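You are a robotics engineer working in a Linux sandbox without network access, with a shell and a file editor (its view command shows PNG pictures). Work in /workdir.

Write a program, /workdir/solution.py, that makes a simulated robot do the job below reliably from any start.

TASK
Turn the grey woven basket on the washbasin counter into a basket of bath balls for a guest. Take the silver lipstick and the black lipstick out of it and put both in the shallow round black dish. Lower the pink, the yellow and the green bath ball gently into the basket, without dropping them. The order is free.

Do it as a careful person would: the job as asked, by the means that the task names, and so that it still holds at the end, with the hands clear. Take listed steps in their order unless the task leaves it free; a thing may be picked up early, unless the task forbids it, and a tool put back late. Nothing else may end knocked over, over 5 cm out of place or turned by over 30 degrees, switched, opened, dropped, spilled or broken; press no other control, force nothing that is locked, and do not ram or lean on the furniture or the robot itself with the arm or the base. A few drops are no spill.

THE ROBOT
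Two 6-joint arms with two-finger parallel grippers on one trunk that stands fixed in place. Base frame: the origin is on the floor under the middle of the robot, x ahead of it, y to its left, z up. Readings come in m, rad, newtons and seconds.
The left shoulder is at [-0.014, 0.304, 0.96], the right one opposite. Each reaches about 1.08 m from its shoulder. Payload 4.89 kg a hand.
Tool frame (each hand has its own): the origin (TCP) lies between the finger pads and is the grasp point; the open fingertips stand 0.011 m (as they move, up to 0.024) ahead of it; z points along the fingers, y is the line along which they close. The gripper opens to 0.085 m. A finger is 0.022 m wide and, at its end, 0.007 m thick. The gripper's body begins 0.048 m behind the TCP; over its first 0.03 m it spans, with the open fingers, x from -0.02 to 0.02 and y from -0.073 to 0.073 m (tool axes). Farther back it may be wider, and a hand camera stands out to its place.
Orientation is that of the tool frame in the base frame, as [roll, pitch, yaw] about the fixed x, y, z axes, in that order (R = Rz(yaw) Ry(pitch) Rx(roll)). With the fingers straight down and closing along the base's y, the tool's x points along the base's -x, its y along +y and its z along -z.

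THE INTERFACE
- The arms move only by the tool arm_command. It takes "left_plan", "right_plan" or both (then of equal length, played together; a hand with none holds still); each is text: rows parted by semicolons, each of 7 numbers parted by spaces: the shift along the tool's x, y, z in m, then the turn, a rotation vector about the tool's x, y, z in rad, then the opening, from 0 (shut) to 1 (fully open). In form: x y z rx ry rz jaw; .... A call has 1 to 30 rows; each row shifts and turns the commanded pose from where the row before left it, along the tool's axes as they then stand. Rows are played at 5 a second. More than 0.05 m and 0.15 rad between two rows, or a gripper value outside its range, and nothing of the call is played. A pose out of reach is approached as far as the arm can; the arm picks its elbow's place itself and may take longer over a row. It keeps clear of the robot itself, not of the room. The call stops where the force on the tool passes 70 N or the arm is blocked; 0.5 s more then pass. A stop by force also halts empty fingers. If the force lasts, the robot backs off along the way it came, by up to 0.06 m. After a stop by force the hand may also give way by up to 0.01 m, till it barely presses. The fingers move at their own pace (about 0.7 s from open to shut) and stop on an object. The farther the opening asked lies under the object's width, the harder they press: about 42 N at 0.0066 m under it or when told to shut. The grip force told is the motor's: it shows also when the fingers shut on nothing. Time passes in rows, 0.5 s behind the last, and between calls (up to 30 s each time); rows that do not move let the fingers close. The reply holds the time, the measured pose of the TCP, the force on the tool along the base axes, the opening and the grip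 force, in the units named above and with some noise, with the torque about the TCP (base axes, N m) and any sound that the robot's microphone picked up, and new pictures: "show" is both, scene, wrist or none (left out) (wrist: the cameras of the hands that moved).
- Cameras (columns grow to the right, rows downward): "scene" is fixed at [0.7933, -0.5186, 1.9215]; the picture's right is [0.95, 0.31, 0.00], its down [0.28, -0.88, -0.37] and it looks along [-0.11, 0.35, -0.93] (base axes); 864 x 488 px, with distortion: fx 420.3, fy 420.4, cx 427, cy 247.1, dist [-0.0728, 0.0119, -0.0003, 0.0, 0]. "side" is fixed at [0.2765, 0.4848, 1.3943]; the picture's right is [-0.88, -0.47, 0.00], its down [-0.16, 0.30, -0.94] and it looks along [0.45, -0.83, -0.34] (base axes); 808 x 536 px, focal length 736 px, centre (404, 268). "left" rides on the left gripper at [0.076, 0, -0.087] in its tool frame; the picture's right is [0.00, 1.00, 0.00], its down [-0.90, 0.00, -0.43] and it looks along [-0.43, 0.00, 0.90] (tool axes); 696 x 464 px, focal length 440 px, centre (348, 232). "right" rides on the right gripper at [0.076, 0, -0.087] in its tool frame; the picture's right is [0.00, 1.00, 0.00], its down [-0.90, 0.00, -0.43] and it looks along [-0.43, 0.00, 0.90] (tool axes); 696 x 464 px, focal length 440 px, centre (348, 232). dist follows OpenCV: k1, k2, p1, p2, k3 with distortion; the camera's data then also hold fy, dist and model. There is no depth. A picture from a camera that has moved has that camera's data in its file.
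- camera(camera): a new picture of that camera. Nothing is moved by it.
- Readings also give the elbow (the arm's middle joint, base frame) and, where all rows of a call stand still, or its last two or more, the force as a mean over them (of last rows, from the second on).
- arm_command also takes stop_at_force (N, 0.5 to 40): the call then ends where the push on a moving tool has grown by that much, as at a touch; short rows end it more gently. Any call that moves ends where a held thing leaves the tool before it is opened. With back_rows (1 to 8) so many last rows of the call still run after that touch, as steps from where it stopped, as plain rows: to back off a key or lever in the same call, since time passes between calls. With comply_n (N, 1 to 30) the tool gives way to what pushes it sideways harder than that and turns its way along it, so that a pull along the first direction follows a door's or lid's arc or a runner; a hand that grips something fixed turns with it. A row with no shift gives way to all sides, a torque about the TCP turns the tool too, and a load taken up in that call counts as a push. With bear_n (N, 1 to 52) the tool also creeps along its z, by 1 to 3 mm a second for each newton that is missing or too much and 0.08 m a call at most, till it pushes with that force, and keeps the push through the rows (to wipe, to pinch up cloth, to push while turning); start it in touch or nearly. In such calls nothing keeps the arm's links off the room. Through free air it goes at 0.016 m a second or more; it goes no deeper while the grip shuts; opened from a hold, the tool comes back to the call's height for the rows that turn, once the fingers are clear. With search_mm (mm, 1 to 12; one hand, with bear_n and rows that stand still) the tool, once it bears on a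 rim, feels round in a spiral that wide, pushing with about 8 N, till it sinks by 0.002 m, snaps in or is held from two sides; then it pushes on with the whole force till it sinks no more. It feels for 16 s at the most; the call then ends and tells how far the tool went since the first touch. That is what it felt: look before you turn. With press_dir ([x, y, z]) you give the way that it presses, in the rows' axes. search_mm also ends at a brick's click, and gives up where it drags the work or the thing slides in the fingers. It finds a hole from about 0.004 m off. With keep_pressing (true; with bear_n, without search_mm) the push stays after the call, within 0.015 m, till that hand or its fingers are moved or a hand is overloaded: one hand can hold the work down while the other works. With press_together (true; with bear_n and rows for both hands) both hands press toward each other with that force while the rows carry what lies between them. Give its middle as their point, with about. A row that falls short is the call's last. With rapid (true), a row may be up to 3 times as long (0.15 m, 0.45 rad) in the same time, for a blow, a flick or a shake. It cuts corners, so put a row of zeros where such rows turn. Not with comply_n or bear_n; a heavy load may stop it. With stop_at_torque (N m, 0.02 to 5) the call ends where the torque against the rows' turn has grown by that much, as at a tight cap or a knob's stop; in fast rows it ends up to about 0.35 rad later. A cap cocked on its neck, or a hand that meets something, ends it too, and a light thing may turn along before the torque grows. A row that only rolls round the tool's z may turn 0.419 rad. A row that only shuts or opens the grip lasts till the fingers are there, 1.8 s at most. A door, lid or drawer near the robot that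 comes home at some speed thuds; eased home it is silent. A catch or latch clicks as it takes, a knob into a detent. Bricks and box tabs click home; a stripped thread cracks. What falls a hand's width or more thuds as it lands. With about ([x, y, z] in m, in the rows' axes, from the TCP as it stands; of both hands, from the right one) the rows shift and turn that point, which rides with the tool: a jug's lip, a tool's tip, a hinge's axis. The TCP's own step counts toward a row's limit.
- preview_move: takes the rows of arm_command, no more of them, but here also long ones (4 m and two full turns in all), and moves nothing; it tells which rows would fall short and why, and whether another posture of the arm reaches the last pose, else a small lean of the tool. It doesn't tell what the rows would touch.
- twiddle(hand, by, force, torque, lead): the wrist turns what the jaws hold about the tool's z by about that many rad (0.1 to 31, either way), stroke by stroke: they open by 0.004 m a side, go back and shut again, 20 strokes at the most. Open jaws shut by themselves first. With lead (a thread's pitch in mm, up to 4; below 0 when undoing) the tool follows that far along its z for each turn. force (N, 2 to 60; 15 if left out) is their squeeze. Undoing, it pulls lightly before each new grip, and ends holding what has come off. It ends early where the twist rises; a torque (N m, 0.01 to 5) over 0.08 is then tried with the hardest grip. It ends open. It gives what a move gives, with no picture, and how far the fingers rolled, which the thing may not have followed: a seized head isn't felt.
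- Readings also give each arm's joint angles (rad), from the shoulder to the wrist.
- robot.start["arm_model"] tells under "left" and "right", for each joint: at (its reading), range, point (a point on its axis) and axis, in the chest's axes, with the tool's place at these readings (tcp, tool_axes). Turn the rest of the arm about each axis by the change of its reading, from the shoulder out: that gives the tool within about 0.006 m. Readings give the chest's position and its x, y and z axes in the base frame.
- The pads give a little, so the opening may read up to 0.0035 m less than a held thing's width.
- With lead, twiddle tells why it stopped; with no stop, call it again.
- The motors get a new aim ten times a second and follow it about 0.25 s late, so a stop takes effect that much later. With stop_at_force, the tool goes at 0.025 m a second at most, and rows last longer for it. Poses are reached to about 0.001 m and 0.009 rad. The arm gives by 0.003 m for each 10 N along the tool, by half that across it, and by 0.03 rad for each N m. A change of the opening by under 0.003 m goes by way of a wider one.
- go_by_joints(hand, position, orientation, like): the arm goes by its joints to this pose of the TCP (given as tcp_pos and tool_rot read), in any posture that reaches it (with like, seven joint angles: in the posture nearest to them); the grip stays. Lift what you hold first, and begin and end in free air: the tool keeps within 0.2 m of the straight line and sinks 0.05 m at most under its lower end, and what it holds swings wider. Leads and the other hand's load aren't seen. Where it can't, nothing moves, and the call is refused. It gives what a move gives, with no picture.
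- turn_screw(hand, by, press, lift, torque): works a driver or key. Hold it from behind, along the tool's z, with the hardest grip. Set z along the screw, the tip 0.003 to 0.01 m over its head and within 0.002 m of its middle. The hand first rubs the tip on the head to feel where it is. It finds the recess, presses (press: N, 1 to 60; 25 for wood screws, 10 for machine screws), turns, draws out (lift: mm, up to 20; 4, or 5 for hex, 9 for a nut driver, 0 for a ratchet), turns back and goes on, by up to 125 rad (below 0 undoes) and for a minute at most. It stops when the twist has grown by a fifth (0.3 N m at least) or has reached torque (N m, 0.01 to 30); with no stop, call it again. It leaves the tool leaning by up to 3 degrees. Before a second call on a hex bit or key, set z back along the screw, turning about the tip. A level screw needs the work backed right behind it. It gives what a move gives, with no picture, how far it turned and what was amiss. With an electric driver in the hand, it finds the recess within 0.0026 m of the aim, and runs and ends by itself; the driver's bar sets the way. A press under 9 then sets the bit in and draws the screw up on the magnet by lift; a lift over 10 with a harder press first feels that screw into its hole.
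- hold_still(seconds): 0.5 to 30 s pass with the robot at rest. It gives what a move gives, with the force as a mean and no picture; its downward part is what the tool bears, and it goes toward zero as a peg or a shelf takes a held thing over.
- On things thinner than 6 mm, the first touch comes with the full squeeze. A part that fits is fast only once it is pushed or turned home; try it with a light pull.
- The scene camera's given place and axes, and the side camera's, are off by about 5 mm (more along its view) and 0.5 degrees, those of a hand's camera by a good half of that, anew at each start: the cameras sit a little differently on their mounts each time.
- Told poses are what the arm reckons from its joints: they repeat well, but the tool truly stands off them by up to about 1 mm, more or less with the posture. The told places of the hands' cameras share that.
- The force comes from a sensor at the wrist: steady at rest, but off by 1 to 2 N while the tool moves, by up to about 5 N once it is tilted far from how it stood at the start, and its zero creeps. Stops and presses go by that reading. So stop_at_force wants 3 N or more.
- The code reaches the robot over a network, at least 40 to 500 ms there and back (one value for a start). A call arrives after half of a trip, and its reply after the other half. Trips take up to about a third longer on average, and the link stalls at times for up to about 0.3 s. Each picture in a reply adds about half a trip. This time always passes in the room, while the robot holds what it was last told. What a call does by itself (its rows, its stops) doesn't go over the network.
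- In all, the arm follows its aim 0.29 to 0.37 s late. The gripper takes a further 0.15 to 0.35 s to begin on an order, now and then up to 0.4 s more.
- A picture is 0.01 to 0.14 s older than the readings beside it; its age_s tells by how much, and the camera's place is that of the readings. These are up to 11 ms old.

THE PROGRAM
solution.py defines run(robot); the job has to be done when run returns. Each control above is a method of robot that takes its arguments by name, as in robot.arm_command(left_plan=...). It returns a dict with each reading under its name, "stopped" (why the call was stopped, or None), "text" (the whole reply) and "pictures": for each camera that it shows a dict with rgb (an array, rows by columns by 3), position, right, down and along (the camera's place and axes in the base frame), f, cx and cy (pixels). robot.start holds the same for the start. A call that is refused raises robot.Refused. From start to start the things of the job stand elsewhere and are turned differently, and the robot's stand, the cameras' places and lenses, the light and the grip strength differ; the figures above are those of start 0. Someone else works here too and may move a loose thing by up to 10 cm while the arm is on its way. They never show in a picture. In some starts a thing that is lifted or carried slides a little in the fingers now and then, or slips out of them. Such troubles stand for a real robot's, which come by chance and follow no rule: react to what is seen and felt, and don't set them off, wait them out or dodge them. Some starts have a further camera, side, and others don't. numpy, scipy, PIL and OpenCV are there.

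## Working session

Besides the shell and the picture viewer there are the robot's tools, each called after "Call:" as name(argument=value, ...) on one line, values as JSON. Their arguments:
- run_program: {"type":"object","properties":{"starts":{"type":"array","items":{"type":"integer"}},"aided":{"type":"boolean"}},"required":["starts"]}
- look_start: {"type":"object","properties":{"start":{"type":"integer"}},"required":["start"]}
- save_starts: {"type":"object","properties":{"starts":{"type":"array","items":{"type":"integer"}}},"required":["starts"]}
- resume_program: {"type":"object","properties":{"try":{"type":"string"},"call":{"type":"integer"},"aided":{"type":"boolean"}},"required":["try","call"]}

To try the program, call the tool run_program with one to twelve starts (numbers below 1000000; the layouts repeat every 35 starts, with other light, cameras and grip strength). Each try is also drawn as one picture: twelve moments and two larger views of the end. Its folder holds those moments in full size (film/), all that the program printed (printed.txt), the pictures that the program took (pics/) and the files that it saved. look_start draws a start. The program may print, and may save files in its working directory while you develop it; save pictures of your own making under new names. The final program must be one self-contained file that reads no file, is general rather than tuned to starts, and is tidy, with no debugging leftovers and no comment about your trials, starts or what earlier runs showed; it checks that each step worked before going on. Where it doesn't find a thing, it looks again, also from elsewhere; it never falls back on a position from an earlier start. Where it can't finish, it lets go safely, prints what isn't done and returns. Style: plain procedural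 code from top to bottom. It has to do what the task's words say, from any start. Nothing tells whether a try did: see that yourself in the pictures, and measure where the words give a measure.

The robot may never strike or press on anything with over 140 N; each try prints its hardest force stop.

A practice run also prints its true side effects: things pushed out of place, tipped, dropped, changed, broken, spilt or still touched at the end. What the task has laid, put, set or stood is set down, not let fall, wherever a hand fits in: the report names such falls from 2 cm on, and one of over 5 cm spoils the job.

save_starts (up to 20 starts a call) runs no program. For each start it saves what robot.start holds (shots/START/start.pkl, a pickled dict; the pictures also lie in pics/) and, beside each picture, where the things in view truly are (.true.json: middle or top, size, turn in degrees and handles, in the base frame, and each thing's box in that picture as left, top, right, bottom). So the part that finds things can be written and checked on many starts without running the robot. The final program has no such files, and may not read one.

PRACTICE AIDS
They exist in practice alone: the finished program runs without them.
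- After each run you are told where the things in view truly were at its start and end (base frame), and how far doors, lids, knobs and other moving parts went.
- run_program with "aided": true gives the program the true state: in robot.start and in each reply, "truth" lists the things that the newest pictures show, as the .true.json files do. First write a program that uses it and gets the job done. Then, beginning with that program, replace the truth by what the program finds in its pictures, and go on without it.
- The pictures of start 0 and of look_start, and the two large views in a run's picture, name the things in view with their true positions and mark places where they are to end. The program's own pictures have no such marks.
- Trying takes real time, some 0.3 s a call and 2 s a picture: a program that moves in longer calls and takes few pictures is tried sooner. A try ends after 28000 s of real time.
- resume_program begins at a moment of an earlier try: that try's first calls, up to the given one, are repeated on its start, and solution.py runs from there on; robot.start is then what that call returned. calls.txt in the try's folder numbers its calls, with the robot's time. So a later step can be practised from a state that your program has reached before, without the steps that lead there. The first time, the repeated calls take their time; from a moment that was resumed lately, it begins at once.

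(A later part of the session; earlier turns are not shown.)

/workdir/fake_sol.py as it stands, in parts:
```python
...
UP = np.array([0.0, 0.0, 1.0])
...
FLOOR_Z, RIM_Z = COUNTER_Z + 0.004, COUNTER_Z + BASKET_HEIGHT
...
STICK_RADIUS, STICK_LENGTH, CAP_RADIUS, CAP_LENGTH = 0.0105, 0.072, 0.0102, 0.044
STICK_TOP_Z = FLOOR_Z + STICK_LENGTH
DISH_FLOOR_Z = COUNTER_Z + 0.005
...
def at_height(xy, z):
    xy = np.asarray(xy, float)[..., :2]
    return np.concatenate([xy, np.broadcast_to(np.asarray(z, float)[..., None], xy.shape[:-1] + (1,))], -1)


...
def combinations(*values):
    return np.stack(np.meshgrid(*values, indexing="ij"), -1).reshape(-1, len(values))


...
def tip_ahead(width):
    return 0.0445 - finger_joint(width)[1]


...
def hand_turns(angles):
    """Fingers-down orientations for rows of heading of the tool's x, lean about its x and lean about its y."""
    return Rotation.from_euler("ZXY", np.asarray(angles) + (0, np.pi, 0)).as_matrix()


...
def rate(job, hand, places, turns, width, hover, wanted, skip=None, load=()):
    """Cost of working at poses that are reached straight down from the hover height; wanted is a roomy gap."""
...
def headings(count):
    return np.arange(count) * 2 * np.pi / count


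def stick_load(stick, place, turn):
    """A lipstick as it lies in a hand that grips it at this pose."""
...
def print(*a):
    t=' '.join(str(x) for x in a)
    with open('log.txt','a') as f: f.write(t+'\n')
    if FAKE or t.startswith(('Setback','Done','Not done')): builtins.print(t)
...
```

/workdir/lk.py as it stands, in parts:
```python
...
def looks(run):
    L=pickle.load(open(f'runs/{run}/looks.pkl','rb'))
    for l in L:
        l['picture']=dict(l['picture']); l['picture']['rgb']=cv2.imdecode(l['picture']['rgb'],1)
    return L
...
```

```bash
cd /workdir; cut -c1-200 runs/026_start1008/log.txt | sed -e 's/Stopped[^]]*//' | head -230
```

```text
#1 camera scene
== survey
#2 t7.0 cpu2 arm r [0.7333, 0.1803, 1.169] [180.0, -30.0, 45.0] F [-0.3, 0.3, 0.0] w 0.0851 
#3 camera right
    saw[1] s 2 di 3 s 51 b 2 bk 2 b 2 b 2 s 51 s 2 posts 6 MISSING ['lipstick']  1.4s
#4 t10.2 cpu3 arm r [0.7671, 0.2049, 1.0408] [180.0, -30.0, 60.0] F [-0.4, 0.1, 0.9] w 0.0851 
#5 camera right
    saw[2] s 2 di 1 s 2 b 3 bk 3 b 2 b 2 s 2 s 2 posts 3   0.6s
    freedom 4 shift [ 0.    -0.012] -> 8 4s
== shift_basket 
#6 t17.3 cpu8 arm r [0.7667, 0.2053, 1.0406] [-180.0, -30.0, 60.0] F [-0.2, 0.2, 0.6] w 0.0182 
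#7 t19.1 cpu8 arm r [0.7465, 0.2472, 0.9828] [180.0, -30.0, 90.0] F [0.5, 0.8, 0.7] w 0.0182 
#8 camera right
    saw[3] s 1 di 1 b 2 bk 2 b 2 b 2 s 2 s 1 posts 3   0.3s
#9 t20.5 cpu9 arm r [0.7463, 0.2467, 0.983] [180.0, -30.0, 90.0] F [0.1, 1.0, 1.7] w 0.0182 
#10 t22.6 cpu9 arm r [0.7465, 0.2473, 0.9487] [180.0, -30.0, 90.0] F [0.4, 0.9, 1.2] w 0.0182 
#11 t23.8 cpu9 arm r [0.7464, 0.2472, 0.9454] [180.0, -30.0, 90.0] F [1.0, 1.0, 0.6] w 0.0182 
#12 t25.3 cpu9 arm r [0.7464, 0.2472, 0.9455] [180.0, -30.0, 90.0] F [0.8, 0.7, 0.7] w 0.004 
#13 t27.0 cpu9 arm r [0.7459, 0.2352, 0.946] [-180.0, -30.0, 90.0] F [0.2, 1.2, -0.3] w 0.004 
#14 t28.5 cpu9 arm r [0.746, 0.2352, 0.9461] [-180.0, -30.0, 90.0] F [0.4, 1.5, 0.4] w 0.0182 
#15 t29.6 cpu9 arm r [0.7462, 0.2354, 0.983] [-180.0, -30.0, 90.0] F [0.4, 0.5, 0.5] w 0.0182 
#16 t31.3 cpu9 arm r [0.7895, 0.1792, 1.0377] [-163.0, -29.0, 52.0] F [-0.6, 1.2, 0.3] w 0.0182 
#17 camera right
    saw[4] s 1 di 1 s 2 b 3 bk 2 b 2 b 2 s 2 s 1 posts 3   0.4s
    freedom 8  2s
== pick_up plan_stick
    plan_stick left [0.8134 0.2313 0.9318] lean 32 cost 6.04   1.3s
#18 t40.3 cpu13 arm r [0.3881, -0.0024, 1.2177] [-180.0, 0.0, 180.0] F [0.6, -0.3, 0.3] w 0.0182 
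#19 t42.0 cpu13 arm l [0.4138, 0.3782, 1.2223] [180.0, 0.0, 180.0] F [0.7, 0.1, -0.8] w 0.0281 
#20 t45.3 cpu13 arm l [0.8123, 0.2306, 0.9833] [180.0, 32.0, -150.0] F [-0.8, 0.4, 0.3] w 0.0281 
#21 camera left
    saw[5] s 1 di 1 s 0 b 3 bk 1 b 2 b 2 s 1 s 0 posts 3   0.3s
    plan_stick left [0.8143 0.231  0.9318] lean 32 cost 4.36   1.1s
#22 t47.8 cpu14 arm l [0.8143, 0.2312, 0.9827] [-180.0, 32.0, -150.0] F [-1.0, 1.7, -0.3] w 0.0281 
#23 t50.5 cpu14 arm l [0.8145, 0.2309, 0.9358] [-180.0, 32.0, -150.0] F [-0.2, 0.5, -0.1] w 0.0281 
#24 t51.6 cpu14 arm l [0.8144, 0.2307, 0.9318] [-180.0, 32.0, -150.0] F [-0.6, 0.1, -0.3] w 0.0281 
#25 t53.1 cpu14 arm l [0.8144, 0.2308, 0.9317] [-180.0, 32.0, -150.0] F [-0.5, 0.4, -0.5] w 0.0208 
#26 t54.6 cpu14 arm l [0.8146, 0.2308, 0.9614] [-180.0, 32.0, -150.0] F [-0.1, 0.7, -0.3] w 0.0208 
#27 t56.1 cpu14 arm l [0.8146, 0.2311, 1.0277] [-180.0, 32.0, -150.0] F [-0.3, 1.1, -1.6] w 0.0208 
== put_stick
#28 t57.6 cpu14 arm l [0.9325, 0.2257, 1.0282] [180.0, 32.0, -150.0] F [-1.2, 0.9, -0.3] w 0.0208 
#29 camera left
    saw[6] di 1 s 0 b 3 bk 1 b 2 b 2 s 0 posts 6   0.3s
#30 t59.4 cpu15 arm l [0.945, 0.2522, 1.0279] [-180.0, 32.0, -130.0] F [-1.2, 0.4, -1.2] w 0.0208 
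#31 camera left
    saw[7] di 1 s 0 b 3 bk 1 b 2 b 2 posts 6   0.2s
#32 t60.7 cpu15 arm l [0.9448, 0.2534, 1.0278] [-180.0, 32.0, -130.0] F [-0.6, 0.5, 0.1] w 0.0208 
#33 t64.6 cpu15 arm l [0.9453, 0.2534, 0.953] [-180.0, 32.0, -130.0] F [-0.8, 0.6, -0.5] w 0.0208 
#34 camera left
    saw[8] di 4 s 0 b 3 bk 1 b 2 b 2 posts 4   0.3s
#35 t68.4 cpu15 arm l [0.9448, 0.2534, 0.9325] [-180.0, 32.0, -130.0] F [-0.3, 0.6, -0.1] w 0.0208 ['stopped in row 14 (left hand): the force on the tool changed by as much as was asked; the commanded
#36 t69.9 cpu15 arm l [0.9448, 0.2534, 0.9325] [-180.0, 32.0, -130.0] F [-0.2, 0.9, -0.3] w 0.03 
#37 t71.4 cpu15 arm l [0.9449, 0.2535, 0.9623] [-180.0, 32.0, -130.0] F [-1.2, 0.7, -0.9] w 0.03 
#38 t72.5 cpu15 arm l [0.9448, 0.2532, 0.9832] [-180.0, 32.0, -130.0] F [-0.1, 0.9, -0.3] w 0.03 
#39 camera left
    saw[9] s 1 di 3 s 0 b 3 bk 1 b 2 b 2 s 1 posts 5   0.3s
    freedom 8  3s
== pick_up plan_stick
    plan_stick left [0.7781 0.2047 0.9347] lean 18 cost 9.93   0.8s
#40 t78.1 cpu19 arm l [0.9448, 0.2531, 0.9833] [-180.0, 32.0, -130.0] F [-0.3, 0.3, -0.7] w 0.0277 
#41 t80.2 cpu19 arm l [0.7781, 0.2038, 0.9834] [180.0, 18.0, -90.0] F [-0.2, 0.2, -0.3] w 0.0277 
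#42 camera left
    saw[10] s 1 di 3 s 1 b 3 bk 2 b 2 b 1 s 1 s 1 posts 5   0.4s
    plan_stick left [0.7783 0.2038 0.9347] lean 18 cost 9.03   0.8s
#43 t82.5 cpu20 arm l [0.7782, 0.2038, 0.9835] [180.0, 18.0, -90.0] F [-0.2, -0.1, 0.1] w 0.0277 
#44 t85.0 cpu20 arm l [0.7783, 0.2035, 0.9386] [-180.0, 18.0, -90.0] F [-0.6, -1.0, -0.1] w 0.0277 
#45 t86.1 cpu20 arm l [0.7782, 0.2032, 0.9349] [-180.0, 18.0, -90.0] F [-0.8, 0.2, 0.0] w 0.0277 
#46 t87.6 cpu20 arm l [0.7782, 0.2032, 0.9347] [-180.0, 18.0, -90.0] F [-0.4, -0.1, -0.2] w 0.0208 
#47 t89.1 cpu20 arm l [0.7785, 0.2035, 0.9644] [-180.0, 18.0, -90.0] F [-0.2, 0.1, -1.1] w 0.0208 
#48 t90.6 cpu20 arm l [0.7783, 0.2034, 1.0279] [-180.0, 18.0, -90.0] F [-0.5, 0.2, -1.7] w 0.0208 
== put_stick
#49 t91.6 cpu20 arm l [0.7921, 0.2282, 1.0284] [180.0, 18.0, -90.0] F [-1.3, 0.1, -1.2] w 0.0208 
#50 camera left
    saw[11] s 2 di 4 b 2 bk 2 b 1 b 1 s 2 posts 5   0.3s
#51 t93.0 cpu21 arm l [0.7921, 0.2283, 1.0281] [180.0, 18.0, -90.0] F [-0.3, 0.7, -0.9] w 0.0208 
#52 t96.7 cpu21 arm l [0.7921, 0.2297, 0.9554] [180.0, 18.0, -90.0] F [-1.0, 0.3, -0.2] w 0.0208 
#53 camera left
    saw[12] s 2 di 4 b 2 bk 2 b 2 b 1 s 2 posts 5   0.4s
#54 t100.4 cpu21 arm l [0.7919, 0.229, 0.9346] [-180.0, 18.0, -90.0] F [-0.7, -0.4, 1.5] w 0.0208 ['stopped in row 13 (left hand): the force on the tool changed by as much as was asked; the commanded 
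#55 t102.0 cpu21 arm l [0.7919, 0.229, 0.9346] [-180.0, 18.0, -90.0] F [-0.3, -0.5, 0.3] w 0.03 
#56 t103.5 cpu21 arm l [0.7921, 0.2289, 0.9647] [-180.0, 18.0, -90.0] F [-0.1, 0.4, -1.1] w 0.03 
#57 t104.4 cpu21 arm l [0.7918, 0.2289, 0.9826] [-180.0, 18.0, -90.0] F [-0.1, 0.6, -0.2] w 0.03 
#58 camera left
    saw[13] s 2 di 4 s 1 b 2 bk 2 b 1 b 1 s 1 s 2 posts 5   0.4s
    freedom 8  3s
== pick_up plan_stick
    plan_stick left [0.7903 0.2258 0.9338] lean 32 cost 9.17   0.8s
#59 t109.8 cpu25 arm l [0.7917, 0.2288, 0.9828] [180.0, 18.0, -90.0] F [-0.7, 0.5, -0.3] w 0.034 
#60 t111.3 cpu25 arm l [0.7904, 0.2253, 0.9832] [180.0, 32.0, -105.0] F [-1.2, 0.0, -0.7] w 0.034 
#61 camera left
    saw[14] s 2 di 4 s 1 b 1 bk 2 b 2 b 1 s 1 s 2 posts 5   0.3s
    plan_stick left [0.7906 0.226  0.9338] lean 32 cost 8.19   0.8s
#62 t113.6 cpu26 arm l [0.7904, 0.2255, 0.9832] [180.0, 32.0, -105.0] F [-0.4, 0.8, -0.2] w 0.034 
#63 t116.3 cpu26 arm l [0.7906, 0.2263, 0.9371] [180.0, 32.0, -105.0] F [-0.7, 0.0, -0.7] w 0.034 
#64 t117.4 cpu26 arm l [0.7905, 0.2261, 0.9331] [180.0, 32.0, -105.0] F [-0.7, 0.8, -0.6] w 0.034 
#65 t119.1 cpu26 arm l [0.7905, 0.2261, 0.9331] [180.0, 32.0, -105.0] F [-0.4, 0.8, -0.6] w 0.0205 
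#66 t120.6 cpu26 arm l [0.7906, 0.2263, 0.9636] [180.0, 32.0, -105.0] F [-1.5, -0.3, -1.1] w 0.0205 
#67 t122.1 cpu26 arm l [0.7905, 0.2269, 1.028] [180.0, 32.0, -105.0] F [-0.7, 0.2, -1.7] w 0.0205 
== put_stick
#68 t124.5 cpu26 arm l [0.9489, 0.2208, 1.0283] [-180.0, 32.0, -150.0] F [-0.5, 0.4, -0.4] w 0.0205 
#69 camera left
    saw[15] s 1 di 4 b 1 bk 2 b 2 b 1 s 1 posts 9   0.3s
== recover 
Setback: no clear pose to set the lipstick down
#70 t126.5 cpu26 hold l [0.949, 0.2208, 1.0281] [-180.0, 32.0, -150.0] F [-0.6, 1.2, -0.2] w 0.0205 
== survey
#71 t131.3 cpu27 arm l [0.9099, 0.195, 1.1071] [162.0, -23.0, 78.0] F [-0.6, 0.2, -0.7] w 0.0205 
#72 t133.2 cpu27 arm l [0.7855, 0.2398, 1.1852] [180.0, -15.0, 45.0] F [-0.3, 0.2, -0.3] w 0.0205 
#73 camera left
    saw[16] s 1 di 1 b 2 bk 0 b 2 b 1 s 1 posts 8   0.3s
#74 t134.8 cpu27 arm l [0.812, 0.2306, 1.1373] [-176.0, -17.0, 41.0] F [-1.1, 0.8, -0.4] w 0.0205 
#75 t136.5 cpu27 arm l [0.901, 0.2087, 1.0354] [-180.0, -30.0, 30.0] F [-0.7, 0.7, -0.3] w 0.0205 
#76 camera left
    saw[17] s 1 di 2 b 2 bk 0 b 2 b 1 s 1 posts 4   0.3s
#77 t138.5 cpu27 arm l [0.8637, 0.1693, 1.0448] [-163.0, -29.0, 7.0] F [-0.3, 1.0, 0.0] w 0.0205 
#78 camera left
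    saw[18] s 2 di 2 b 2 bk 0 b 2 b 1 s 2 posts 5   0.3s
#79 t140.4 cpu28 arm l [0.9038, 0.2083, 1.0348] [180.0, -30.0, 30.0] F [-0.9, 1.0, -0.7] w 0.0205 
#80 camera left
    saw[19] s 2 di 5 b 2 bk 0 b 2 b 1 s 2 posts 5   0.3s
#81 t143.3 cpu28 arm l [0.6875, 0.2137, 1.0267] [-166.0, -6.0, 23.0] F [-0.5, 0.0, -0.6] w 0.0205 
#82 t144.7 cpu28 arm l [0.6447, 0.2498, 1.0446] [-180.0, -15.0, 30.0] F [0.5, 0.3, -0.2] w 0.0205 
#83 camera left
    saw[20] s 2 di 5 b 2 bk 0 b 2 b 1 s 2 posts 5   0.4s
#84 t147.0 cpu28 arm l [0.694, 0.2443, 1.0903] [-169.0, -21.0, 54.0] F [-1.2, 0.6, -1.0] w 0.0205 
#85 t151.5 cpu28 arm l [0.9248, 0.2077, 1.0422] [165.0, 15.0, 176.0] F [0.1, 0.4, 0.3] w 0.0205 
#86 camera left
    saw[21] s 2 di 2 b 2 bk 0 b 2 b 1 s 2 posts 5   0.3s
#87 t154.8 cpu29 arm l [0.7006, 0.0572, 1.1459] [-180.0, -15.0, -135.0] F [0.4, 0.3, 0.4] w 0.0205 
#88 camera left
    saw[22] s 2 di 2 b 2 bk 0 b 3 b 96 s 2 posts 5 MISSING ['yellow bath ball']  0.3s
#89 t162.0 cpu29 arm l [0.8976, 0.2035, 1.0378] [177.0, -28.0, 37.0] F [-0.2, 0.2, -0.2] w 0.0205 
#90 t163.0 cpu29 arm l [0.9042, 0.2084, 1.034] [180.0, -30.0, 30.0] F [-0.9, 0.4, 0.0] w 0.0205 
#91 camera left
    saw[23] s 2 di 4 b 2 bk 0 b 3 b 96 s 2 posts 5 MISSING ['yellow bath ball']  0.3s
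== recover 
Setback: no clear pose to look from
#92 t165.1 cpu30 hold l [0.9042, 0.2084, 1.0341] [180.0, -30.0, 30.0] F [-0.9, 0.9, -0.7] w 0.0205 
== survey
#93 t167.4 cpu30 arm l [0.7083, 0.1998, 1.1682] [-180.0, -30.0, 30.0] F [-0.1, -0.2, -0.7] w 0.0205 
#94 camera left
    saw[24] s 2 di 1 b 2 bk 0 b 1 b 98 s 2 posts 4 MISSING ['yellow bath ball']  0.3s
#95 t170.2 cpu30 arm l [0.8428, 0.1954, 1.0447] [163.0, -29.0, 69.0] F [-1.3, 1.1, -0.6] w 0.0205 
#96 camera left
    saw[25] s 1 di 1 b 2 bk 0 b 1 b 98 s 1 posts 3 MISSING ['yellow bath ball']  0.3s
#97 t172.9 cpu30 arm l [0.6489, 0.244, 1.045] [180.0, -15.0, 45.0] F [-0.1, -0.1, -1.2] w 0.0205 
#98 camera left
    saw[26] s 1 di 1 b 2 bk 0 b 90 b 1 s 1 posts 3 MISSING ['yellow bath ball']  0.3s
#99 t175.5 cpu31 arm l [0.6773, 0.0799, 1.1176] [-177.0, -13.0, 57.0] F [-0.3, 1.0, -1.0] w 0.0205 
#100 t176.8 cpu31 arm l [0.6804, 0.0226, 1.146] [180.0, -15.0, 75.0] F [-0.5, 0.1, -0.8] w 0.0205 
#101 camera left
    saw[27] s 1 di 1 b 2 bk 0 b 90 b 1 s 1 posts 3 MISSING ['yellow bath ball']  0.3s
== recover 
Setback: no clear pose to look from
#102 t179.1 cpu31 hold l [0.6806, 0.0228, 1.1458] [180.0, -15.0, 75.0] F [-0.4, 0.4, -0.7] w 0.0205 
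== survey
#103 t181.6 cpu31 arm l [0.7864, 0.2399, 1.1845] [-180.0, -15.0, 45.0] F [-1.0, 0.4, -0.3] w 0.0205 
#104 camera left
    saw[28] s 1 di 3 b 2 bk 1 b 2 b 1 s 1 posts 3   0.3s
== put_stick
#105 t188.4 cpu31 arm l [0.9384, 0.2354, 1.0273] [180.0, 32.0, -130.0] F [-0.7, 1.4, -0.7] w 0.0205 
#106 camera left
    saw[29] s 1 di 3 b 2 bk 1 b 2 b 1 s 1 posts 3   0.3s
#107 t189.8 cpu32 arm l [0.938, 0.2355, 1.0273] [180.0, 32.0, -130.0] F [-1.4, 0.5, -0.9] w 0.0205 
#108 t193.6 cpu32 arm l [0.9379, 0.2346, 0.962] [180.0, 32.0, -130.0] F [-0.7, 1.3, 0.2] w 0.0205 ['stopped in row 15 (left hand): the force on the tool changed by as much as was asked; the commanded 
== recover 
Setback: the lipstick did not come to rest where it should
#109 t195.2 cpu32 hold l [0.9378, 0.2345, 0.962] [180.0, 32.0, -130.0] F [-0.6, 0.6, -0.4] w 0.0205 
#110 t196.7 cpu32 arm l [0.9376, 0.2349, 0.9917] [180.0, 32.0, -130.0] F [-0.7, 0.8, -1.2] w 0.0205 
#111 t197.8 cpu32 arm l [0.9377, 0.2354, 1.0273] [180.0, 32.0, -130.0] F [0.0, 0.5, -1.1] w 0.0205 
== survey
#112 t203.7 cpu32 arm l [0.7459, 0.1631, 1.1689] [180.0, -30.0, 60.0] F [-1.2, 0.7, -1.2] w 0.0205 
#113 camera left
    saw[30] s 1 di 3 b 1 bk 1 b 3 b 1 s 1 posts 3   0.3s
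== put_stick
== recover 
Setback: no clear pose to set the lipstick down
#114 t205.8 cpu32 hold l [0.746, 0.1633, 1.1686] [180.0, -30.0, 60.0] F [-0.7, 0.6, -1.6] w 0.0205 
== survey
#115 t208.1 cpu32 arm l [0.6984, 0.2252, 1.169] [-180.0, -30.0, 15.0] F [0.8, 1.0, 0.1] w 0.0205 
#116 camera left
    saw[31] s 1 di 1 b 2 bk 0 b 3 b 1 s 1 posts 3   0.3s
== put_stick
#117 t211.8 cpu33 arm l [0.8111, 0.2489, 1.0809] [144.0, -16.0, 110.0] F [-1.0, 0.6, -1.0] w 0.0205 
#118 t216.3 cpu33 arm l [0.9367, 0.2373, 1.0278] [-180.0, 32.0, -130.0] F [-0.9, 0.9, -0.9] w 0.0205 
#119 camera left
    saw[32] s 1 di 1 b 2 bk 0 b 3 b 1 s 1 posts 3   0.3s
#120 t217.7 cpu33 arm l [0.9367, 0.2373, 1.0278] [-180.0, 32.0, -130.0] F [-0.9, 1.7, -1.3] w 0.0205 
#121 t221.4 cpu33 arm l [0.9366, 0.237, 0.9623] [-180.0, 32.0, -130.0] F [-1.1, 1.1, 0.0] w 0.0205 ['stopped in row 15 (left hand): the force on the tool changed by as much as was asked; the commanded
== recover 
Setback: the lipstick did not come to rest where it should
#122 t223.0 cpu33 hold l [0.9366, 0.237, 0.9623] [-180.0, 32.0, -130.0] F [-0.7, 1.0, 0.2] w 0.0205 
#123 t224.5 cpu33 arm l [0.9365, 0.2369, 0.9919] [-180.0, 32.0, -130.0] F [-0.2, 0.7, -1.2] w 0.0205 
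#124 t225.6 cpu33 arm l [0.9364, 0.2369, 1.0277] [-180.0, 32.0, -130.0] F [-0.4, 1.1, -1.3] w 0.0205 
== survey
#125 t230.6 cpu33 arm l [0.7123, 0.2347, 1.1742] [164.0, -15.0, 94.0] F [-0.4, 0.5, -0.6] w 0.0205 
#126 camera left
    saw[33] s 1 di 1 b 1 bk 0 b 1 b 1 s 1 posts 3   0.3s
== put_stick
#127 t236.0 cpu33 arm l [0.9354, 0.2356, 1.0278] [180.0, 32.0, -130.0] F [-0.8, 0.2, -1.6] w 0.0205 
#128 camera left
    saw[34] s 1 di 1 b 1 bk 0 b 1 b 1 s 1 posts 3   0.3s
#129 t237.3 cpu34 arm l [0.9356, 0.236, 1.0278] [180.0, 32.0, -130.0] F [-1.4, 0.4, -1.2] w 0.0205 
#130 t241.1 cpu34 arm l [0.9352, 0.2359, 0.9621] [180.0, 32.0, -130.0] F [-0.8, 0.5, 0.0] w 0.0205 ['stopped in row 15 (left hand): the force on the tool changed by as much as was asked; the commanded
== recover 
Setback: the lipstick did not come to rest where it should
#131 t242.7 cpu34 hold l [0.9352, 0.2358, 0.9621] [180.0, 32.0, -130.0] F [-0.8, 0.7, 0.0] w 0.0205 
#132 t244.2 cpu34 arm l [0.9354, 0.2357, 0.9916] [180.0, 32.0, -130.0] F [-0.9, 0.4, -1.4] w 0.0205 
#133 t245.3 cpu34 arm l [0.9353, 0.2359, 1.028] [180.0, 32.0, -130.0] F [-0.8, 0.8, -1.9] w 0.0205 
== survey
#134 t246.3 cpu34 arm l [0.9355, 0.236, 1.0473] [180.0, 32.0, -130.0] F [-0.5, 1.5, -1.4] w 0.0205 
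#135 t248.6 cpu34 arm l [0.7382, 0.2169, 1.1777] [-180.0, 0.0, -150.0] F [0.4, 0.2, -0.7] w 0.0205 
#136 camera left
    saw[35] s 1 di 1 b 1 bk 2 b 1 b 1 s 1 posts 3   0.3s
== put_stick
#137 t250.6 cpu34 arm l [0.77, 0.2174, 1.1427] [179.0, 21.0, -134.0] F [-0.8, 0.9, -0.1] w 0.0205 
#138 t252.7 cpu34 arm l [0.9356, 0.2366, 1.0278] [-180.0, 32.0, -130.0] F [-0.9, 1.1, -0.9] w 0.0205 
#139 camera left
    saw[36] s 1 di 1 b 1 bk 2 b 1 b 1 s 1 posts 3   0.3s
#140 t254.1 cpu34 arm l [0.9357, 0.2367, 1.0274] [-180.0, 32.0, -130.0] F [-0.7, 0.6, -0.3] w 0.0205 
#141 t257.8 cpu34 arm l [0.9359, 0.2359, 0.9622] [-180.0, 32.0, -130.0] F [-0.3, 0.9, 0.3] w 0.0205 ['stopped in row 15 (left hand): the force on the tool changed by as much as was asked; the commande
== recover 
Setback: the lipstick did not come to rest where it should
#142 t259.4 cpu34 hold l [0.9359, 0.2359, 0.9622] [-180.0, 32.0, -130.0] F [-0.5, 1.5, -0.2] w 0.0205 
#143 t260.9 cpu34 arm l [0.9359, 0.2357, 0.9918] [-180.0, 32.0, -130.0] F [-0.5, 1.4, -1.0] w 0.0205 
#144 t262.1 cpu34 arm l [0.9359, 0.237, 1.0272] [-180.0, 32.0, -130.0] F [-0.7, 0.8, -1.5] w 0.0205 
#145 t265.1 cpu35 arm l [0.6344, 0.3039, 1.043] [-178.0, 39.0, -128.0] F [0.3, 1.0, -1.0] w 0.0205 
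#146 t266.2 cpu35 arm l [0.6059, 0.3089, 1.0289] [180.0, 32.0, -130.0] F [-1.3, 0.5, -1.3] w 0.0205 
#147 t270.6 cpu35 arm l [0.6061, 0.309, 0.9398] [180.0, 32.0, -130.0] F [-1.1, 1.0, -1.4] w 0.0205 
#148 t272.7 cpu35 arm l [0.6062, 0.3091, 0.9292] [180.0, 32.0, -130.0] F [-0.2, 0.7, 0.4] w 0.0205 ['stopped in row 8 (left hand): the force on the tool changed by as much as was asked; the commanded 
```

```bash
cd /workdir && cat lk.py; cat fake.py | head -120
```

```text
import pickle, numpy as np, cv2, sys, glob, tl
def looks(run):
    L=pickle.load(open(f'runs/{run}/looks.pkl','rb'))
    for l in L:
        l['picture']=dict(l['picture']); l['picture']['rgb']=cv2.imdecode(l['picture']['rgb'],1)
    return L
def sheet(ims,out,cols=3):
    ims=list(ims)
    while len(ims)%cols: ims.append(ims[0]*0)
    cv2.imwrite(out,np.vstack([np.hstack(ims[i:i+cols]) for i in range(0,len(ims),cols)])[...,::-1])
if __name__=='__main__':
    L=looks(sys.argv[1]); sel=[int(a) for a in sys.argv[3:]] or range(len(L)); sc=float(sys.argv[2]); ims=[]
    for i in sel:
        im=cv2.resize(tl.gam(L[i]['picture']['rgb'],0.65),None,fx=sc,fy=sc,interpolation=cv2.INTER_AREA); cv2.putText(im,str(i),(4,16),0,0.6,(255,255,0),2); ims.append(im)
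    sheet(ims,'v/lk.png',max(1,int(1450/(696*sc))))
    print(len(L))
import sys, time, numpy as np, tl, io, contextlib, traceback
from scipy.spatial.transform import Rotation as Rot
import fake_sol as S
S.FAKE=True
class Fake:
    class Refused(Exception): pass
    def __init__(s,n):
        s.start=tl.load(n); s.T=[dict(t,centre=np.array(t['centre'])) for t in tl.truth(n) if t['name'] in('bath fizzer','lipstick','ring dish','woven basket')]
        b=[t for t in s.T if t['name']=='woven basket'][0]; s.T=[t for t in s.T if t['name']!='lipstick']
        for q in ((.042,-.02),(.011,.024)): s.T.append(dict(name='lipstick',centre=S.at_height(S.to_base([*b['centre'][:2],np.radians(b['yaw'])],q),.887),size=[.02,.02,.067],tilt=0))
        s.start['truth']=s.truth(); s.pose={h:S.measured_pose(s.start,h) for h in('left','right')}; s.w={h:.085 for h in s.pose}; s.held=None; s.rim=False; s.t=0; s.falls=[]; s.hands=set()
    def truth(s): return [dict(t,centre=list(t['centre'])) for t in s.T]
    def reply(s,stop=None):
        r=dict(stopped=stop,text='',clock=s.t)
        for h,(p,R) in s.pose.items():
            r[h+'_tcp_pos']=p; r[h+'_tool_rot']=Rot.from_matrix(R).as_euler('xyz'); r[h+'_opening']=s.w[h]; r[h+'_contact_force']=0
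        return r
    def hold_still(s,seconds): return s.reply()
    def camera(s,camera):
        p,R=s.pose[camera]
        return dict(truth=s.truth(),pictures={camera:dict(rgb=np.zeros((2,2,3),np.uint8),position=p+R@[.076,0,-.087],right=R[:,1],down=R@[-.9,0,-.43],along=R@[-.43,0,.9],f=440,cx=348,cy=232)})
    def arm_command(s,left_plan=None,right_plan=None,stop_at_force=None,show=None):
        h='left' if left_plan else 'right'; rows=[list(map(float,r.split())) for r in (left_plan or right_plan).split(';')]; s.hands.add(h)
        assert len(rows)<=30
        for r in rows:
            assert np.linalg.norm(r[:3])<=.05 and np.linalg.norm(r[3:6])<=.15,r
            p,R=s.pose[h]; d=R@r[:3]; p=p+d; R=R@Rot.from_rotvec(r[3:6]).as_matrix(); s.pose[h]=(p,R); s.t+=.2; w=r[6]*.085
            b=[t for t in s.T if t['name']=='woven basket'][0]; fr=[*b['centre'][:2],np.radians(b['yaw'])]; tip=p+R[:,2]*.022
            if w==0 and s.held is None and (s.rim or s.w[h]>0 and tip[2]<.935 and abs(np.max(np.abs(S.to_local(fr,tip))-S.BASKET_INNER)-.002)<.004):
                s.rim=True; s.w[h]=.003; Q=R@Rot.from_rotvec(r[3:6]).as_matrix().T; Q=R@Q.T
                for t in s.T:
                    if t is b or np.all(np.abs(S.to_local(fr,t['centre']))<S.BASKET_INNER): z=t['centre'][2]; t['centre']=p+Q@(t['centre']-(p-d)); t['centre'][2]=z
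                b['yaw']+=np.degrees(np.arctan2(Q[1,0],Q[0,0])); continue
            s.rim=False
            if s.held is None:
                near=[t for t in s.T if t['name'] in('bath fizzer','lipstick') and np.linalg.norm(t['centre']+[0,0,.028*(t['name']=='lipstick')]-(p+R[:,2]*.015))<.016]
                if w==0 and s.w[h]>0 and near: s.held=(near[0],(near[0]['centre']-p)@R); s.w[h]=near[0]['size'][0]; s.base=near[0]['centre'][2]+(.004 if near[0]['name']!='lipstick' else .001)
                else: s.w[h]=w
                if w==0 and s.held is None:
                    tip=p+R[:,2]*.022
                    for t in s.T:
                        if t['name']=='bath fizzer' and abs(d[2])<1e-4 and np.linalg.norm(t['centre']-tip)<.036 and d@(t['centre']-tip)>0: t['centre']=t['centre']+d*[1,1,0]
            if s.held is not None:
                t,o=s.held; t['centre']=p+R@o
                if w>0: s.falls.append(round((t['centre'][2]-s.base)*1000)); t['centre'][2]=s.base; s.held=None; s.w[h]=w
                elif stop_at_force and d[2]<0 and t['centre'][2]<s.base: 
                    s.pose[h]=(p+[0,0,s.base-t['centre'][2]],R); return s.reply('touch')
        s.t+=.5
        return s.reply()
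if __name__=='__main__':
    S.VERBOSE=False
    for n in map(int,sys.argv[1:]):
        f=Fake(n); t=time.time(); out=io.StringIO()
        with contextlib.redirect_stdout(out):
            try: S.run(f)
            except Exception: traceback.print_exc(file=out)
        open('/tmp/fake_%d.txt'%n,'w').write(out.getvalue()); L=out.getvalue().strip().split('\n')
        print(n,'cpu %.0f sim %.0f'%(time.time()-t,f.t),f.hands,'falls',f.falls,[l[9:] for l in L if l.startswith('Setback')][:3],L[-1][:150],flush=True)
```

```bash
cd /workdir && python lk.py 026_start1008 0.68 8 9 15 29 32 33 && ls runs/026_start1008/film; grep -c . runs/026_start1008/calls.txt; sed -n 105,110p runs/026_start1008/calls.txt
```

```text
37
00_0s.png
01_17s.png
02_40s.png
03_56s.png
04_78s.png
05_97s.png
06_116s.png
07_138s.png
08_163s.png
09_204s.png
10_243s.png
11_280s.png
152
105 188.4 s arm_command
106 188.5 s camera
107 189.8 s arm_command
108 193.6 s arm_command
109 195.2 s hold_still
110 196.7 s arm_command
```

View /workdir/v/lk.png

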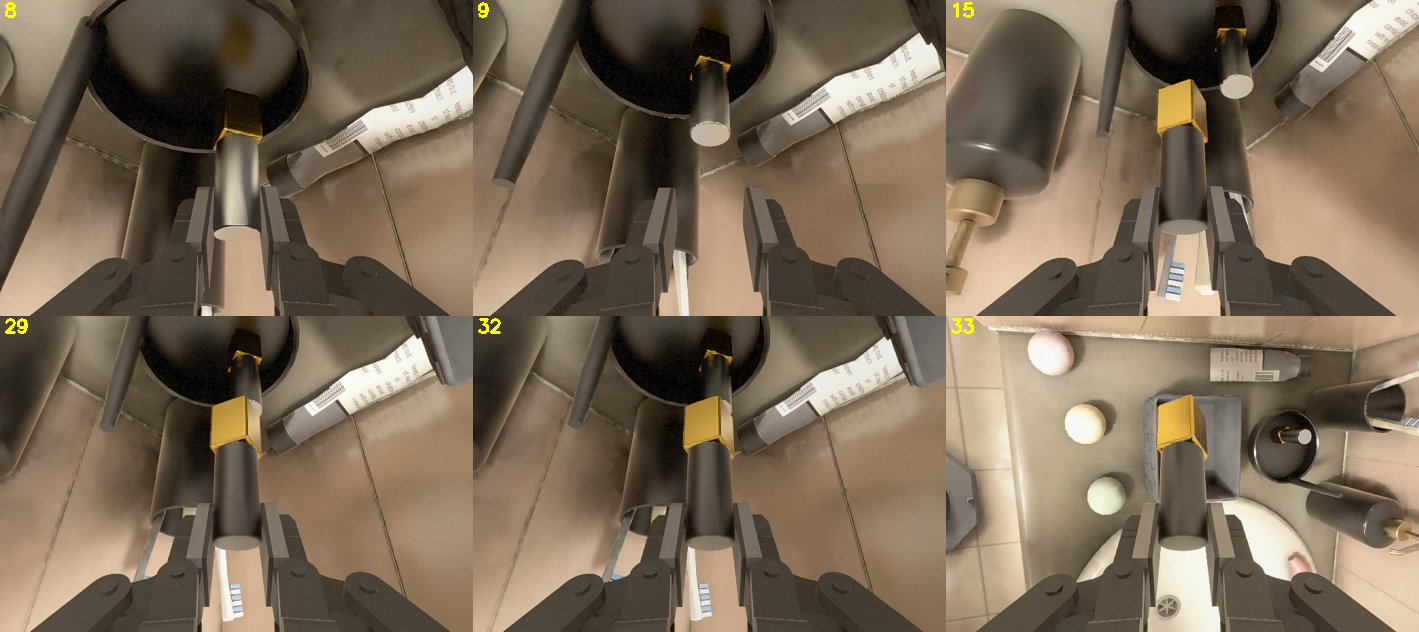

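View /workdir/runs/026_start1008/film.png

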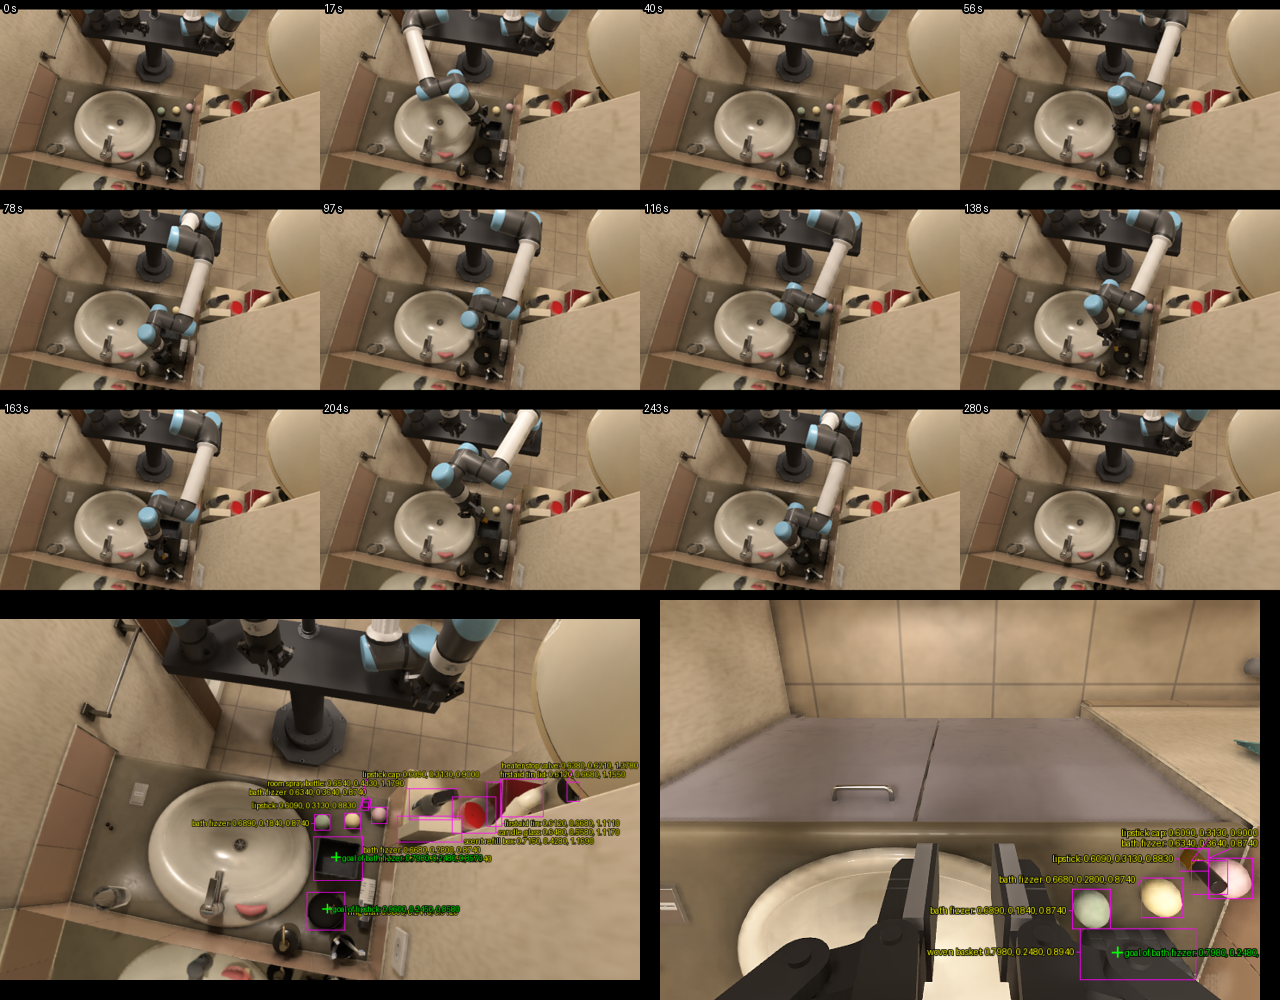

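```bash
cd /workdir && cat > dmap.py <<'E'
import sys, pickle, time, lk
exec(''.join(open(f'src/{f}.py').read() for f in 'a_head b1_match b2_shapes b3_see c_robot d_plan e_task'.split()))
np.set_printoptions(precision=1,suppress=True,linewidth=200)
def state(run,i):
    l=lk.looks(run)[i]; job=SimpleNamespace(**pickle.loads(l['state'])); job.reading=l['reading']; return job
if __name__=='__main__':
    job=state(sys.argv[1],int(sys.argv[2])); job.failed_poses=[]; job.load=None
    print('dish',job.dish,'counter',job.counter,'posts',np.round((np.array(job.posts)-job.dish)*1000))
    job.sticks=[]
    g=np.arange(-3,4)*.01; spots=job.dish+combinations(g,g)
    stick=np.array([[.8,.25,FLOOR_Z],[.8,.25,STICK_TOP_Z]])
    for hand in job.arms:
      for lean in np.radians([-56,-50,-44,-38,-32,-26,-18,-10,0,10,18,26,32,38,44,50,56]):
        turn=hand_turns([[0,0,lean]])[0]; place=stick[1]-.011*UP-(tip_ahead(2*STICK_RADIUS)-.011)*turn[:,2]
        load=stick_load(stick,place,turn)
        heading, spot = combinations(headings(72), np.arange(len(spots))).T; spot=spot.astype(int)
        turns = (Rotation.from_euler("z", heading[:, None]) * Rotation.align_vectors([UP], [load.up])[0]).as_matrix()
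        lowest = np.min(load.spheres[:, :3] @ load.up - load.spheres[:, 3])
        places = at_height(spots[spot] - (turns @ load.spheres[:, :3].mean(0))[:, :2], DISH_FLOOR_Z - lowest)
        cost = rate(job, hand, places + 0.004 * UP, turns, .03, load.carry, 0.008, load.source, load.spheres).reshape(72,7,7)
        n=np.isfinite(cost).sum(0)
        if n.sum(): print(hand,round(np.degrees(lean)),'n',n.sum(),'min %.1f'%cost.min()); print('\n'.join(' '.join('%2d'%v if v else ' .' for v in r) for r in n[::-1,::-1]))
E
python dmap.py 026_start1008 29
```

```text
dish [1.  0.2] counter [ 1.1  0.4 -0. ] posts [[ 11. -53.]
 [ 14. -53.]
 [ 17. -52.]]
left -56 n 33 min 1.1
 .  .  .  .  .  .  .
 .  .  .  .  .  .  .
 .  .  .  .  .  .  .
 .  .  .  .  .  .  .
 .  1  2  1  1  .  .
 1  3  2  2  3  3  3
 .  2  2  2  2  3  .
left -50 n 52 min 0.9
 .  .  .  .  .  .  .
 .  .  .  .  .  .  .
 .  .  .  .  .  .  .
 .  .  .  .  .  .  .
 .  1  1  2  2  4  .
 2  3  3  4  4  4  3
 .  4  4  4  4  3  .
left -44 n 64 min 0.7
 .  .  .  .  .  .  .
 .  .  .  .  .  .  .
 .  .  .  .  .  .  .
 .  .  .  .  .  .  .
 .  .  1  1  2  3  .
 2  4  3  4  4  6  6
 .  5  5  6  7  5  .
left -38 n 81 min 0.5
 .  .  .  .  .  .  .
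 .  .  .  .  .  .  .
 .  .  .  .  .  .  .
 .  1  .  .  .  .  .
 2  3  1  1  2  3  .
 3  4  3  4  5  6  9
 .  6  7  6  7  8  .
left -32 n 54 min 0.5
 .  .  .  .  .  .  .
 .  .  .  .  .  .  .
 .  .  .  .  .  .  .
 .  .  .  .  .  .  .
 .  .  1  .  .  1  .
 1  2  4  2  3  4  7
 .  4  6  7  5  7  .
left -26 n 21 min 1.1
 .  .  .  .  .  .  .
 .  .  .  .  .  .  .
 .  .  .  .  .  .  .
 .  .  .  .  .  .  .
 .  .  .  .  .  .  .
 .  .  .  1  .  1  4
 .  .  2  5  3  5  .
left 26 n 21 min 1.3
 .  .  .  .  .  .  .
 .  .  .  .  .  .  .
 .  .  .  .  .  .  .
 .  .  .  .  .  .  .
 .  .  .  .  .  .  .
 .  .  .  1  .  1  4
 .  .  2  5  3  5  .
left 32 n 54 min 0.9
 .  .  .  .  .  .  .
 .  .  .  .  .  .  .
 .  .  .  .  .  .  .
 .  .  .  .  .  .  .
 .  .  1  .  .  1  .
 1  2  4  2  3  4  7
 .  4  6  7  5  7  .
left 38 n 83 min 0.8
 .  .  .  .  .  .  .
 .  .  .  .  .  .  .
 .  .  .  .  .  .  .
 .  1  .  .  .  .  .
 2  3  1  1  2  3  .
 3  5  3  4  5  6  9
 .  7  7  6  7  8  .
left 44 n 109 min 0.8
 .  .  .  .  .  .  .
 .  .  .  .  .  .  .
 .  .  .  .  .  .  .
 2  1  1  1  1  .  .
 4  3  3  3  4  4  .
 6  7  5  6  6  7  7
 .  8  7  8  9  6  .
left 50 n 63 min 1.3
 .  .  .  .  .  .  .
 .  .  .  .  .  .  .
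 .  .  .  .  .  .  .
 3  2  2  2  2  .  .
 4  3  2  2  1  3  .
 4  3  2  3  3  3  3
 .  3  4  4  3  2  .
left 56 n 11 min 2.2
 .  .  .  .  .  .  .
 .  .  .  .  .  .  .
 .  .  .  .  .  .  .
 1  1  .  .  .  .  .
 1  .  .  .  1  .  .
 1  1  .  .  1  1  2
 .  .  .  .  .  1  .
```

```bash
cd /workdir && for r in 1016 2111; do echo "=== $r"; grep -n "Setback" -B16 -A9 runs/026_start$r/log.txt | cut -c1-150; done
```

```text
=== 1016
71-    freedom 450  0s
72-== pick_up plan_ball
73-    basket_place right [ 0.7932 -0.2987  0.8932] lean 0 cost 0.44 lift 0.0  0.2s
74-    plan_ball right [ 0.6921 -0.1637  0.8892] lean 0 cost 1.43   0.7s
75-#48 t102.3 cpu17 arm r [0.9007, -0.4442, 0.9831] [180.0, 18.0, 100.0] F [-0.2, 0.5, -1.1] w 0.0697 
76-#49 t105.1 cpu17 arm r [0.6923, -0.1628, 0.9814] [-180.0, 1.0, 120.0] F [0.1, 0.6, -1.0] w 0.0697 
77-#50 camera right
78-    saw[13] s 1 di 1 b 1 bk 1 b 1 b 2 s 1 s 1 posts 2   0.4s
79-    basket_place right [ 0.7932 -0.2987  0.8932] lean 0 cost 0.43 lift 0.0  0.2s
80-    plan_ball right [ 0.6926 -0.165   0.8892] lean 0 cost 0.03   0.7s
81-#51 t107.9 cpu18 arm r [0.6931, -0.165, 0.9823] [-180.0, 0.0, 120.0] F [-0.5, 0.4, -0.5] w 0.0697 
82-#52 t112.4 cpu18 arm r [0.6931, -0.1648, 0.8925] [-180.0, 0.0, 120.0] F [0.8, -0.3, -0.5] w 0.0697 
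83-#53 t113.8 cpu18 arm r [0.6929, -0.1648, 0.8884] [-180.0, 0.0, 120.0] F [-0.3, 0.0, -0.8] w 0.0697 
84-#54 t116.1 cpu18 arm r [0.6929, -0.1645, 0.8887] [180.0, -0.0, 120.0] F [0.4, 0.4, -0.1] w 0.0 
85-#55 t118.2 cpu18 arm r [0.6929, -0.1645, 0.8887] [180.0, -0.0, 120.0] F [0.1, 0.1, -0.5] w 0.0708 
86-== recover 
87:Setback: the grip missed
88-#56 t120.1 cpu18 hold r [0.6929, -0.1645, 0.8887] [180.0, -0.0, 120.0] F [0.1, -0.4, -0.4] w 0.0708 
89-#57 t121.8 cpu18 arm r [0.6924, -0.1646, 0.9186] [180.0, -0.0, 120.0] F [0.6, 0.4, -0.9] w 0.0708 
90-#58 t123.6 cpu18 arm r [0.693, -0.1649, 0.9834] [180.0, 0.0, 120.0] F [0.0, -0.6, -0.4] w 0.0708 
91-== survey
92-#59 t130.1 cpu18 arm r [0.8049, -0.3028, 1.185] [180.0, -15.0, -60.0] F [-0.1, 0.5, -1.1] w 0.0708 
93-#60 camera right
94-    saw[14] s 3 di 4 s 1 b 2 bk 2 b 2 b 1 s 3 s 1 posts 2   0.3s
95-    freedom 450  0s
96-== pick_up plan_ball
=== 2111
69-#47 t91.4 cpu14 arm r [0.9029, -0.4419, 0.9824] [-180.0, 18.0, 90.0] F [-0.3, 0.9, 0.1] w 0.0296 
70-#48 camera right
71-    saw[12] s 1 di 4 s 1 b 1 bk 2 b 2 b 1 s 1 s 1 posts 2   0.3s
72-    freedom 450  0s
73-== pick_up plan_ball
74-    basket_place right [ 0.8082 -0.3154  0.8932] lean 0 cost 0.44 lift 0.0  0.2s
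75-    plan_ball right [ 0.6823 -0.1597  0.8892] lean 0 cost 1.43   0.8s
76-#49 t94.7 cpu16 arm r [0.9029, -0.4419, 0.9825] [-180.0, 18.0, 90.0] F [-0.4, 0.6, 0.0] w 0.0699 
77-#50 t97.3 cpu16 arm r [0.6817, -0.1601, 0.9837] [180.0, 0.0, 105.0] F [0.5, 0.1, -0.3] w 0.0695 
78-#51 camera right
79-    saw[13] s 1 di 4 s 1 b 1 bk 2 b 1 b 2 s 1 s 1 posts 2   0.4s
80-    basket_place right [ 0.8082 -0.3154  0.8932] lean 0 cost 0.44 lift 0.0  0.2s
81-    plan_ball right [ 0.6836 -0.1592  0.8892] lean 0 cost 0.03   0.8s
82-#52 t99.5 cpu17 arm r [0.6834, -0.1592, 0.9839] [-180.0, 0.0, 105.0] F [-0.1, -0.1, -0.2] w 0.0695 
83-#53 t104.1 cpu17 arm r [0.6828, -0.1591, 0.8971] [-180.0, 0.0, 105.0] F [0.0, 0.1, -0.2] w 0.0699 ['stopped in row 19 (right hand): the force on th
84-== recover 
85:Setback: the fingers met something on the way down
86-#54 t105.7 cpu17 hold r [0.6828, -0.159, 0.8974] [-180.0, 0.0, 105.0] F [0.1, 0.3, 0.0] w 0.0699 
87-#55 t107.2 cpu17 arm r [0.6831, -0.1595, 0.9267] [-180.0, 0.0, 105.0] F [0.2, 0.3, -0.6] w 0.0699 
88-#56 t108.6 cpu17 arm r [0.6833, -0.1597, 0.9839] [180.0, 0.0, 105.0] F [-0.1, 0.3, -0.5] w 0.0699 
89-== survey
90-#57 t115.2 cpu17 arm r [0.8081, -0.3052, 1.1839] [180.0, -15.0, -60.0] F [-0.7, 0.4, -0.5] w 0.0695 
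91-#58 camera right
92-    saw[14] s 1 di 4 s 1 b 2 bk 2 b 2 b 1 s 1 s 1 posts 2   0.3s
93-    freedom 450  0s
94-== pick_up plan_ball
--
183-#112 t224.3 cpu29 arm r [0.7346, -0.1079, 0.8926] [-171.0, 24.0, -131.0] F [-0.2, 0.3, -0.2] w 0.0699 
184-#113 t225.7 cpu29 arm r [0.735, -0.1088, 0.8881] [-171.0, 24.0, -131.0] F [0.2, 0.6, -0.1] w 0.0699 
185-#114 t228.1 cpu29 arm r [0.735, -0.1089, 0.8881] [-171.0, 24.0, -131.0] F [0.4, 0.4, -0.1] w 0.0498 
186-#115 t229.6 cpu29 arm r [0.7349, -0.1089, 0.9177] [-171.0, 24.0, -131.0] F [0.4, 0.7, -1.7] w 0.0498 
187-#116 t231.3 cpu29 arm r [0.7347, -0.1079, 1.0031] [-171.0, 24.0, -131.0] F [0.2, 0.7, -1.7] w 0.0498 
188-== put_ball
189-    basket_place right [ 0.788  -0.3061  0.9077] lean 13 cost 7.44 lift 15.0  0.2s
190-#117 t235.3 cpu29 arm r [0.79, -0.31, 1.0038] [174.0, 12.0, -45.0] F [-0.4, 1.0, -0.5] w 0.0498 
191-#118 camera right
192-    saw[24] s 0 di 4 s 1 bk 2 b 2 b 1 s 0 s 1 posts 2   0.3s
193-    basket_place right [ 0.7892 -0.3071  0.9077] lean 13 cost 6.89 lift 15.0  0.2s
194-#119 t236.8 cpu30 arm r [0.7914, -0.3111, 1.0031] [174.0, 12.0, -45.0] F [-0.7, 0.6, -0.3] w 0.0498 
195-#120 t239.8 cpu30 arm r [0.7909, -0.3112, 0.949] [174.0, 12.0, -45.0] F [0.3, 1.0, -0.1] w 0.0498 
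196-#121 t241.5 cpu30 arm r [0.7888, -0.3073, 0.9251] [174.0, 12.0, -45.0] F [-0.3, 0.2, 0.1] w 0.0498 
197-#122 t243.6 cpu30 arm r [0.7887, -0.307, 0.9153] [174.0, 12.0, -45.0] F [-0.6, 1.1, 0.2] w 0.0498 ['stopped in row 8 (right hand): the force on th
198-== recover 
199:Setback: the ball could not be lowered nearer than 23 mm to the basket's floor
200-#123 t245.2 cpu30 hold r [0.7888, -0.3072, 0.9156] [174.0, 12.0, -45.0] F [-0.5, 1.0, 0.2] w 0.0498 
201-#124 t246.7 cpu30 arm r [0.7887, -0.3073, 0.9451] [174.0, 12.0, -45.0] F [-0.6, 0.4, -0.7] w 0.0498 
202-#125 t248.1 cpu30 arm r [0.7888, -0.3071, 1.0033] [174.0, 12.0, -45.0] F [-0.2, 0.6, -0.4] w 0.0498 
203-== survey
204-#126 t255.0 cpu30 arm r [0.8082, -0.3317, 1.1595] [174.0, -12.0, 110.0] F [0.3, 0.2, -1.2] w 0.0498 
205-#127 t256.8 cpu30 arm r [0.8117, -0.3356, 1.1853] [-180.0, -15.0, 75.0] F [-0.2, 0.1, -1.1] w 0.0498 
206-#128 camera right
207-    saw[25] s 1 di 4 s 1 bk 5 b 2 b 1 s 1 s 1 posts 2   0.3s
208-== put_ball
```

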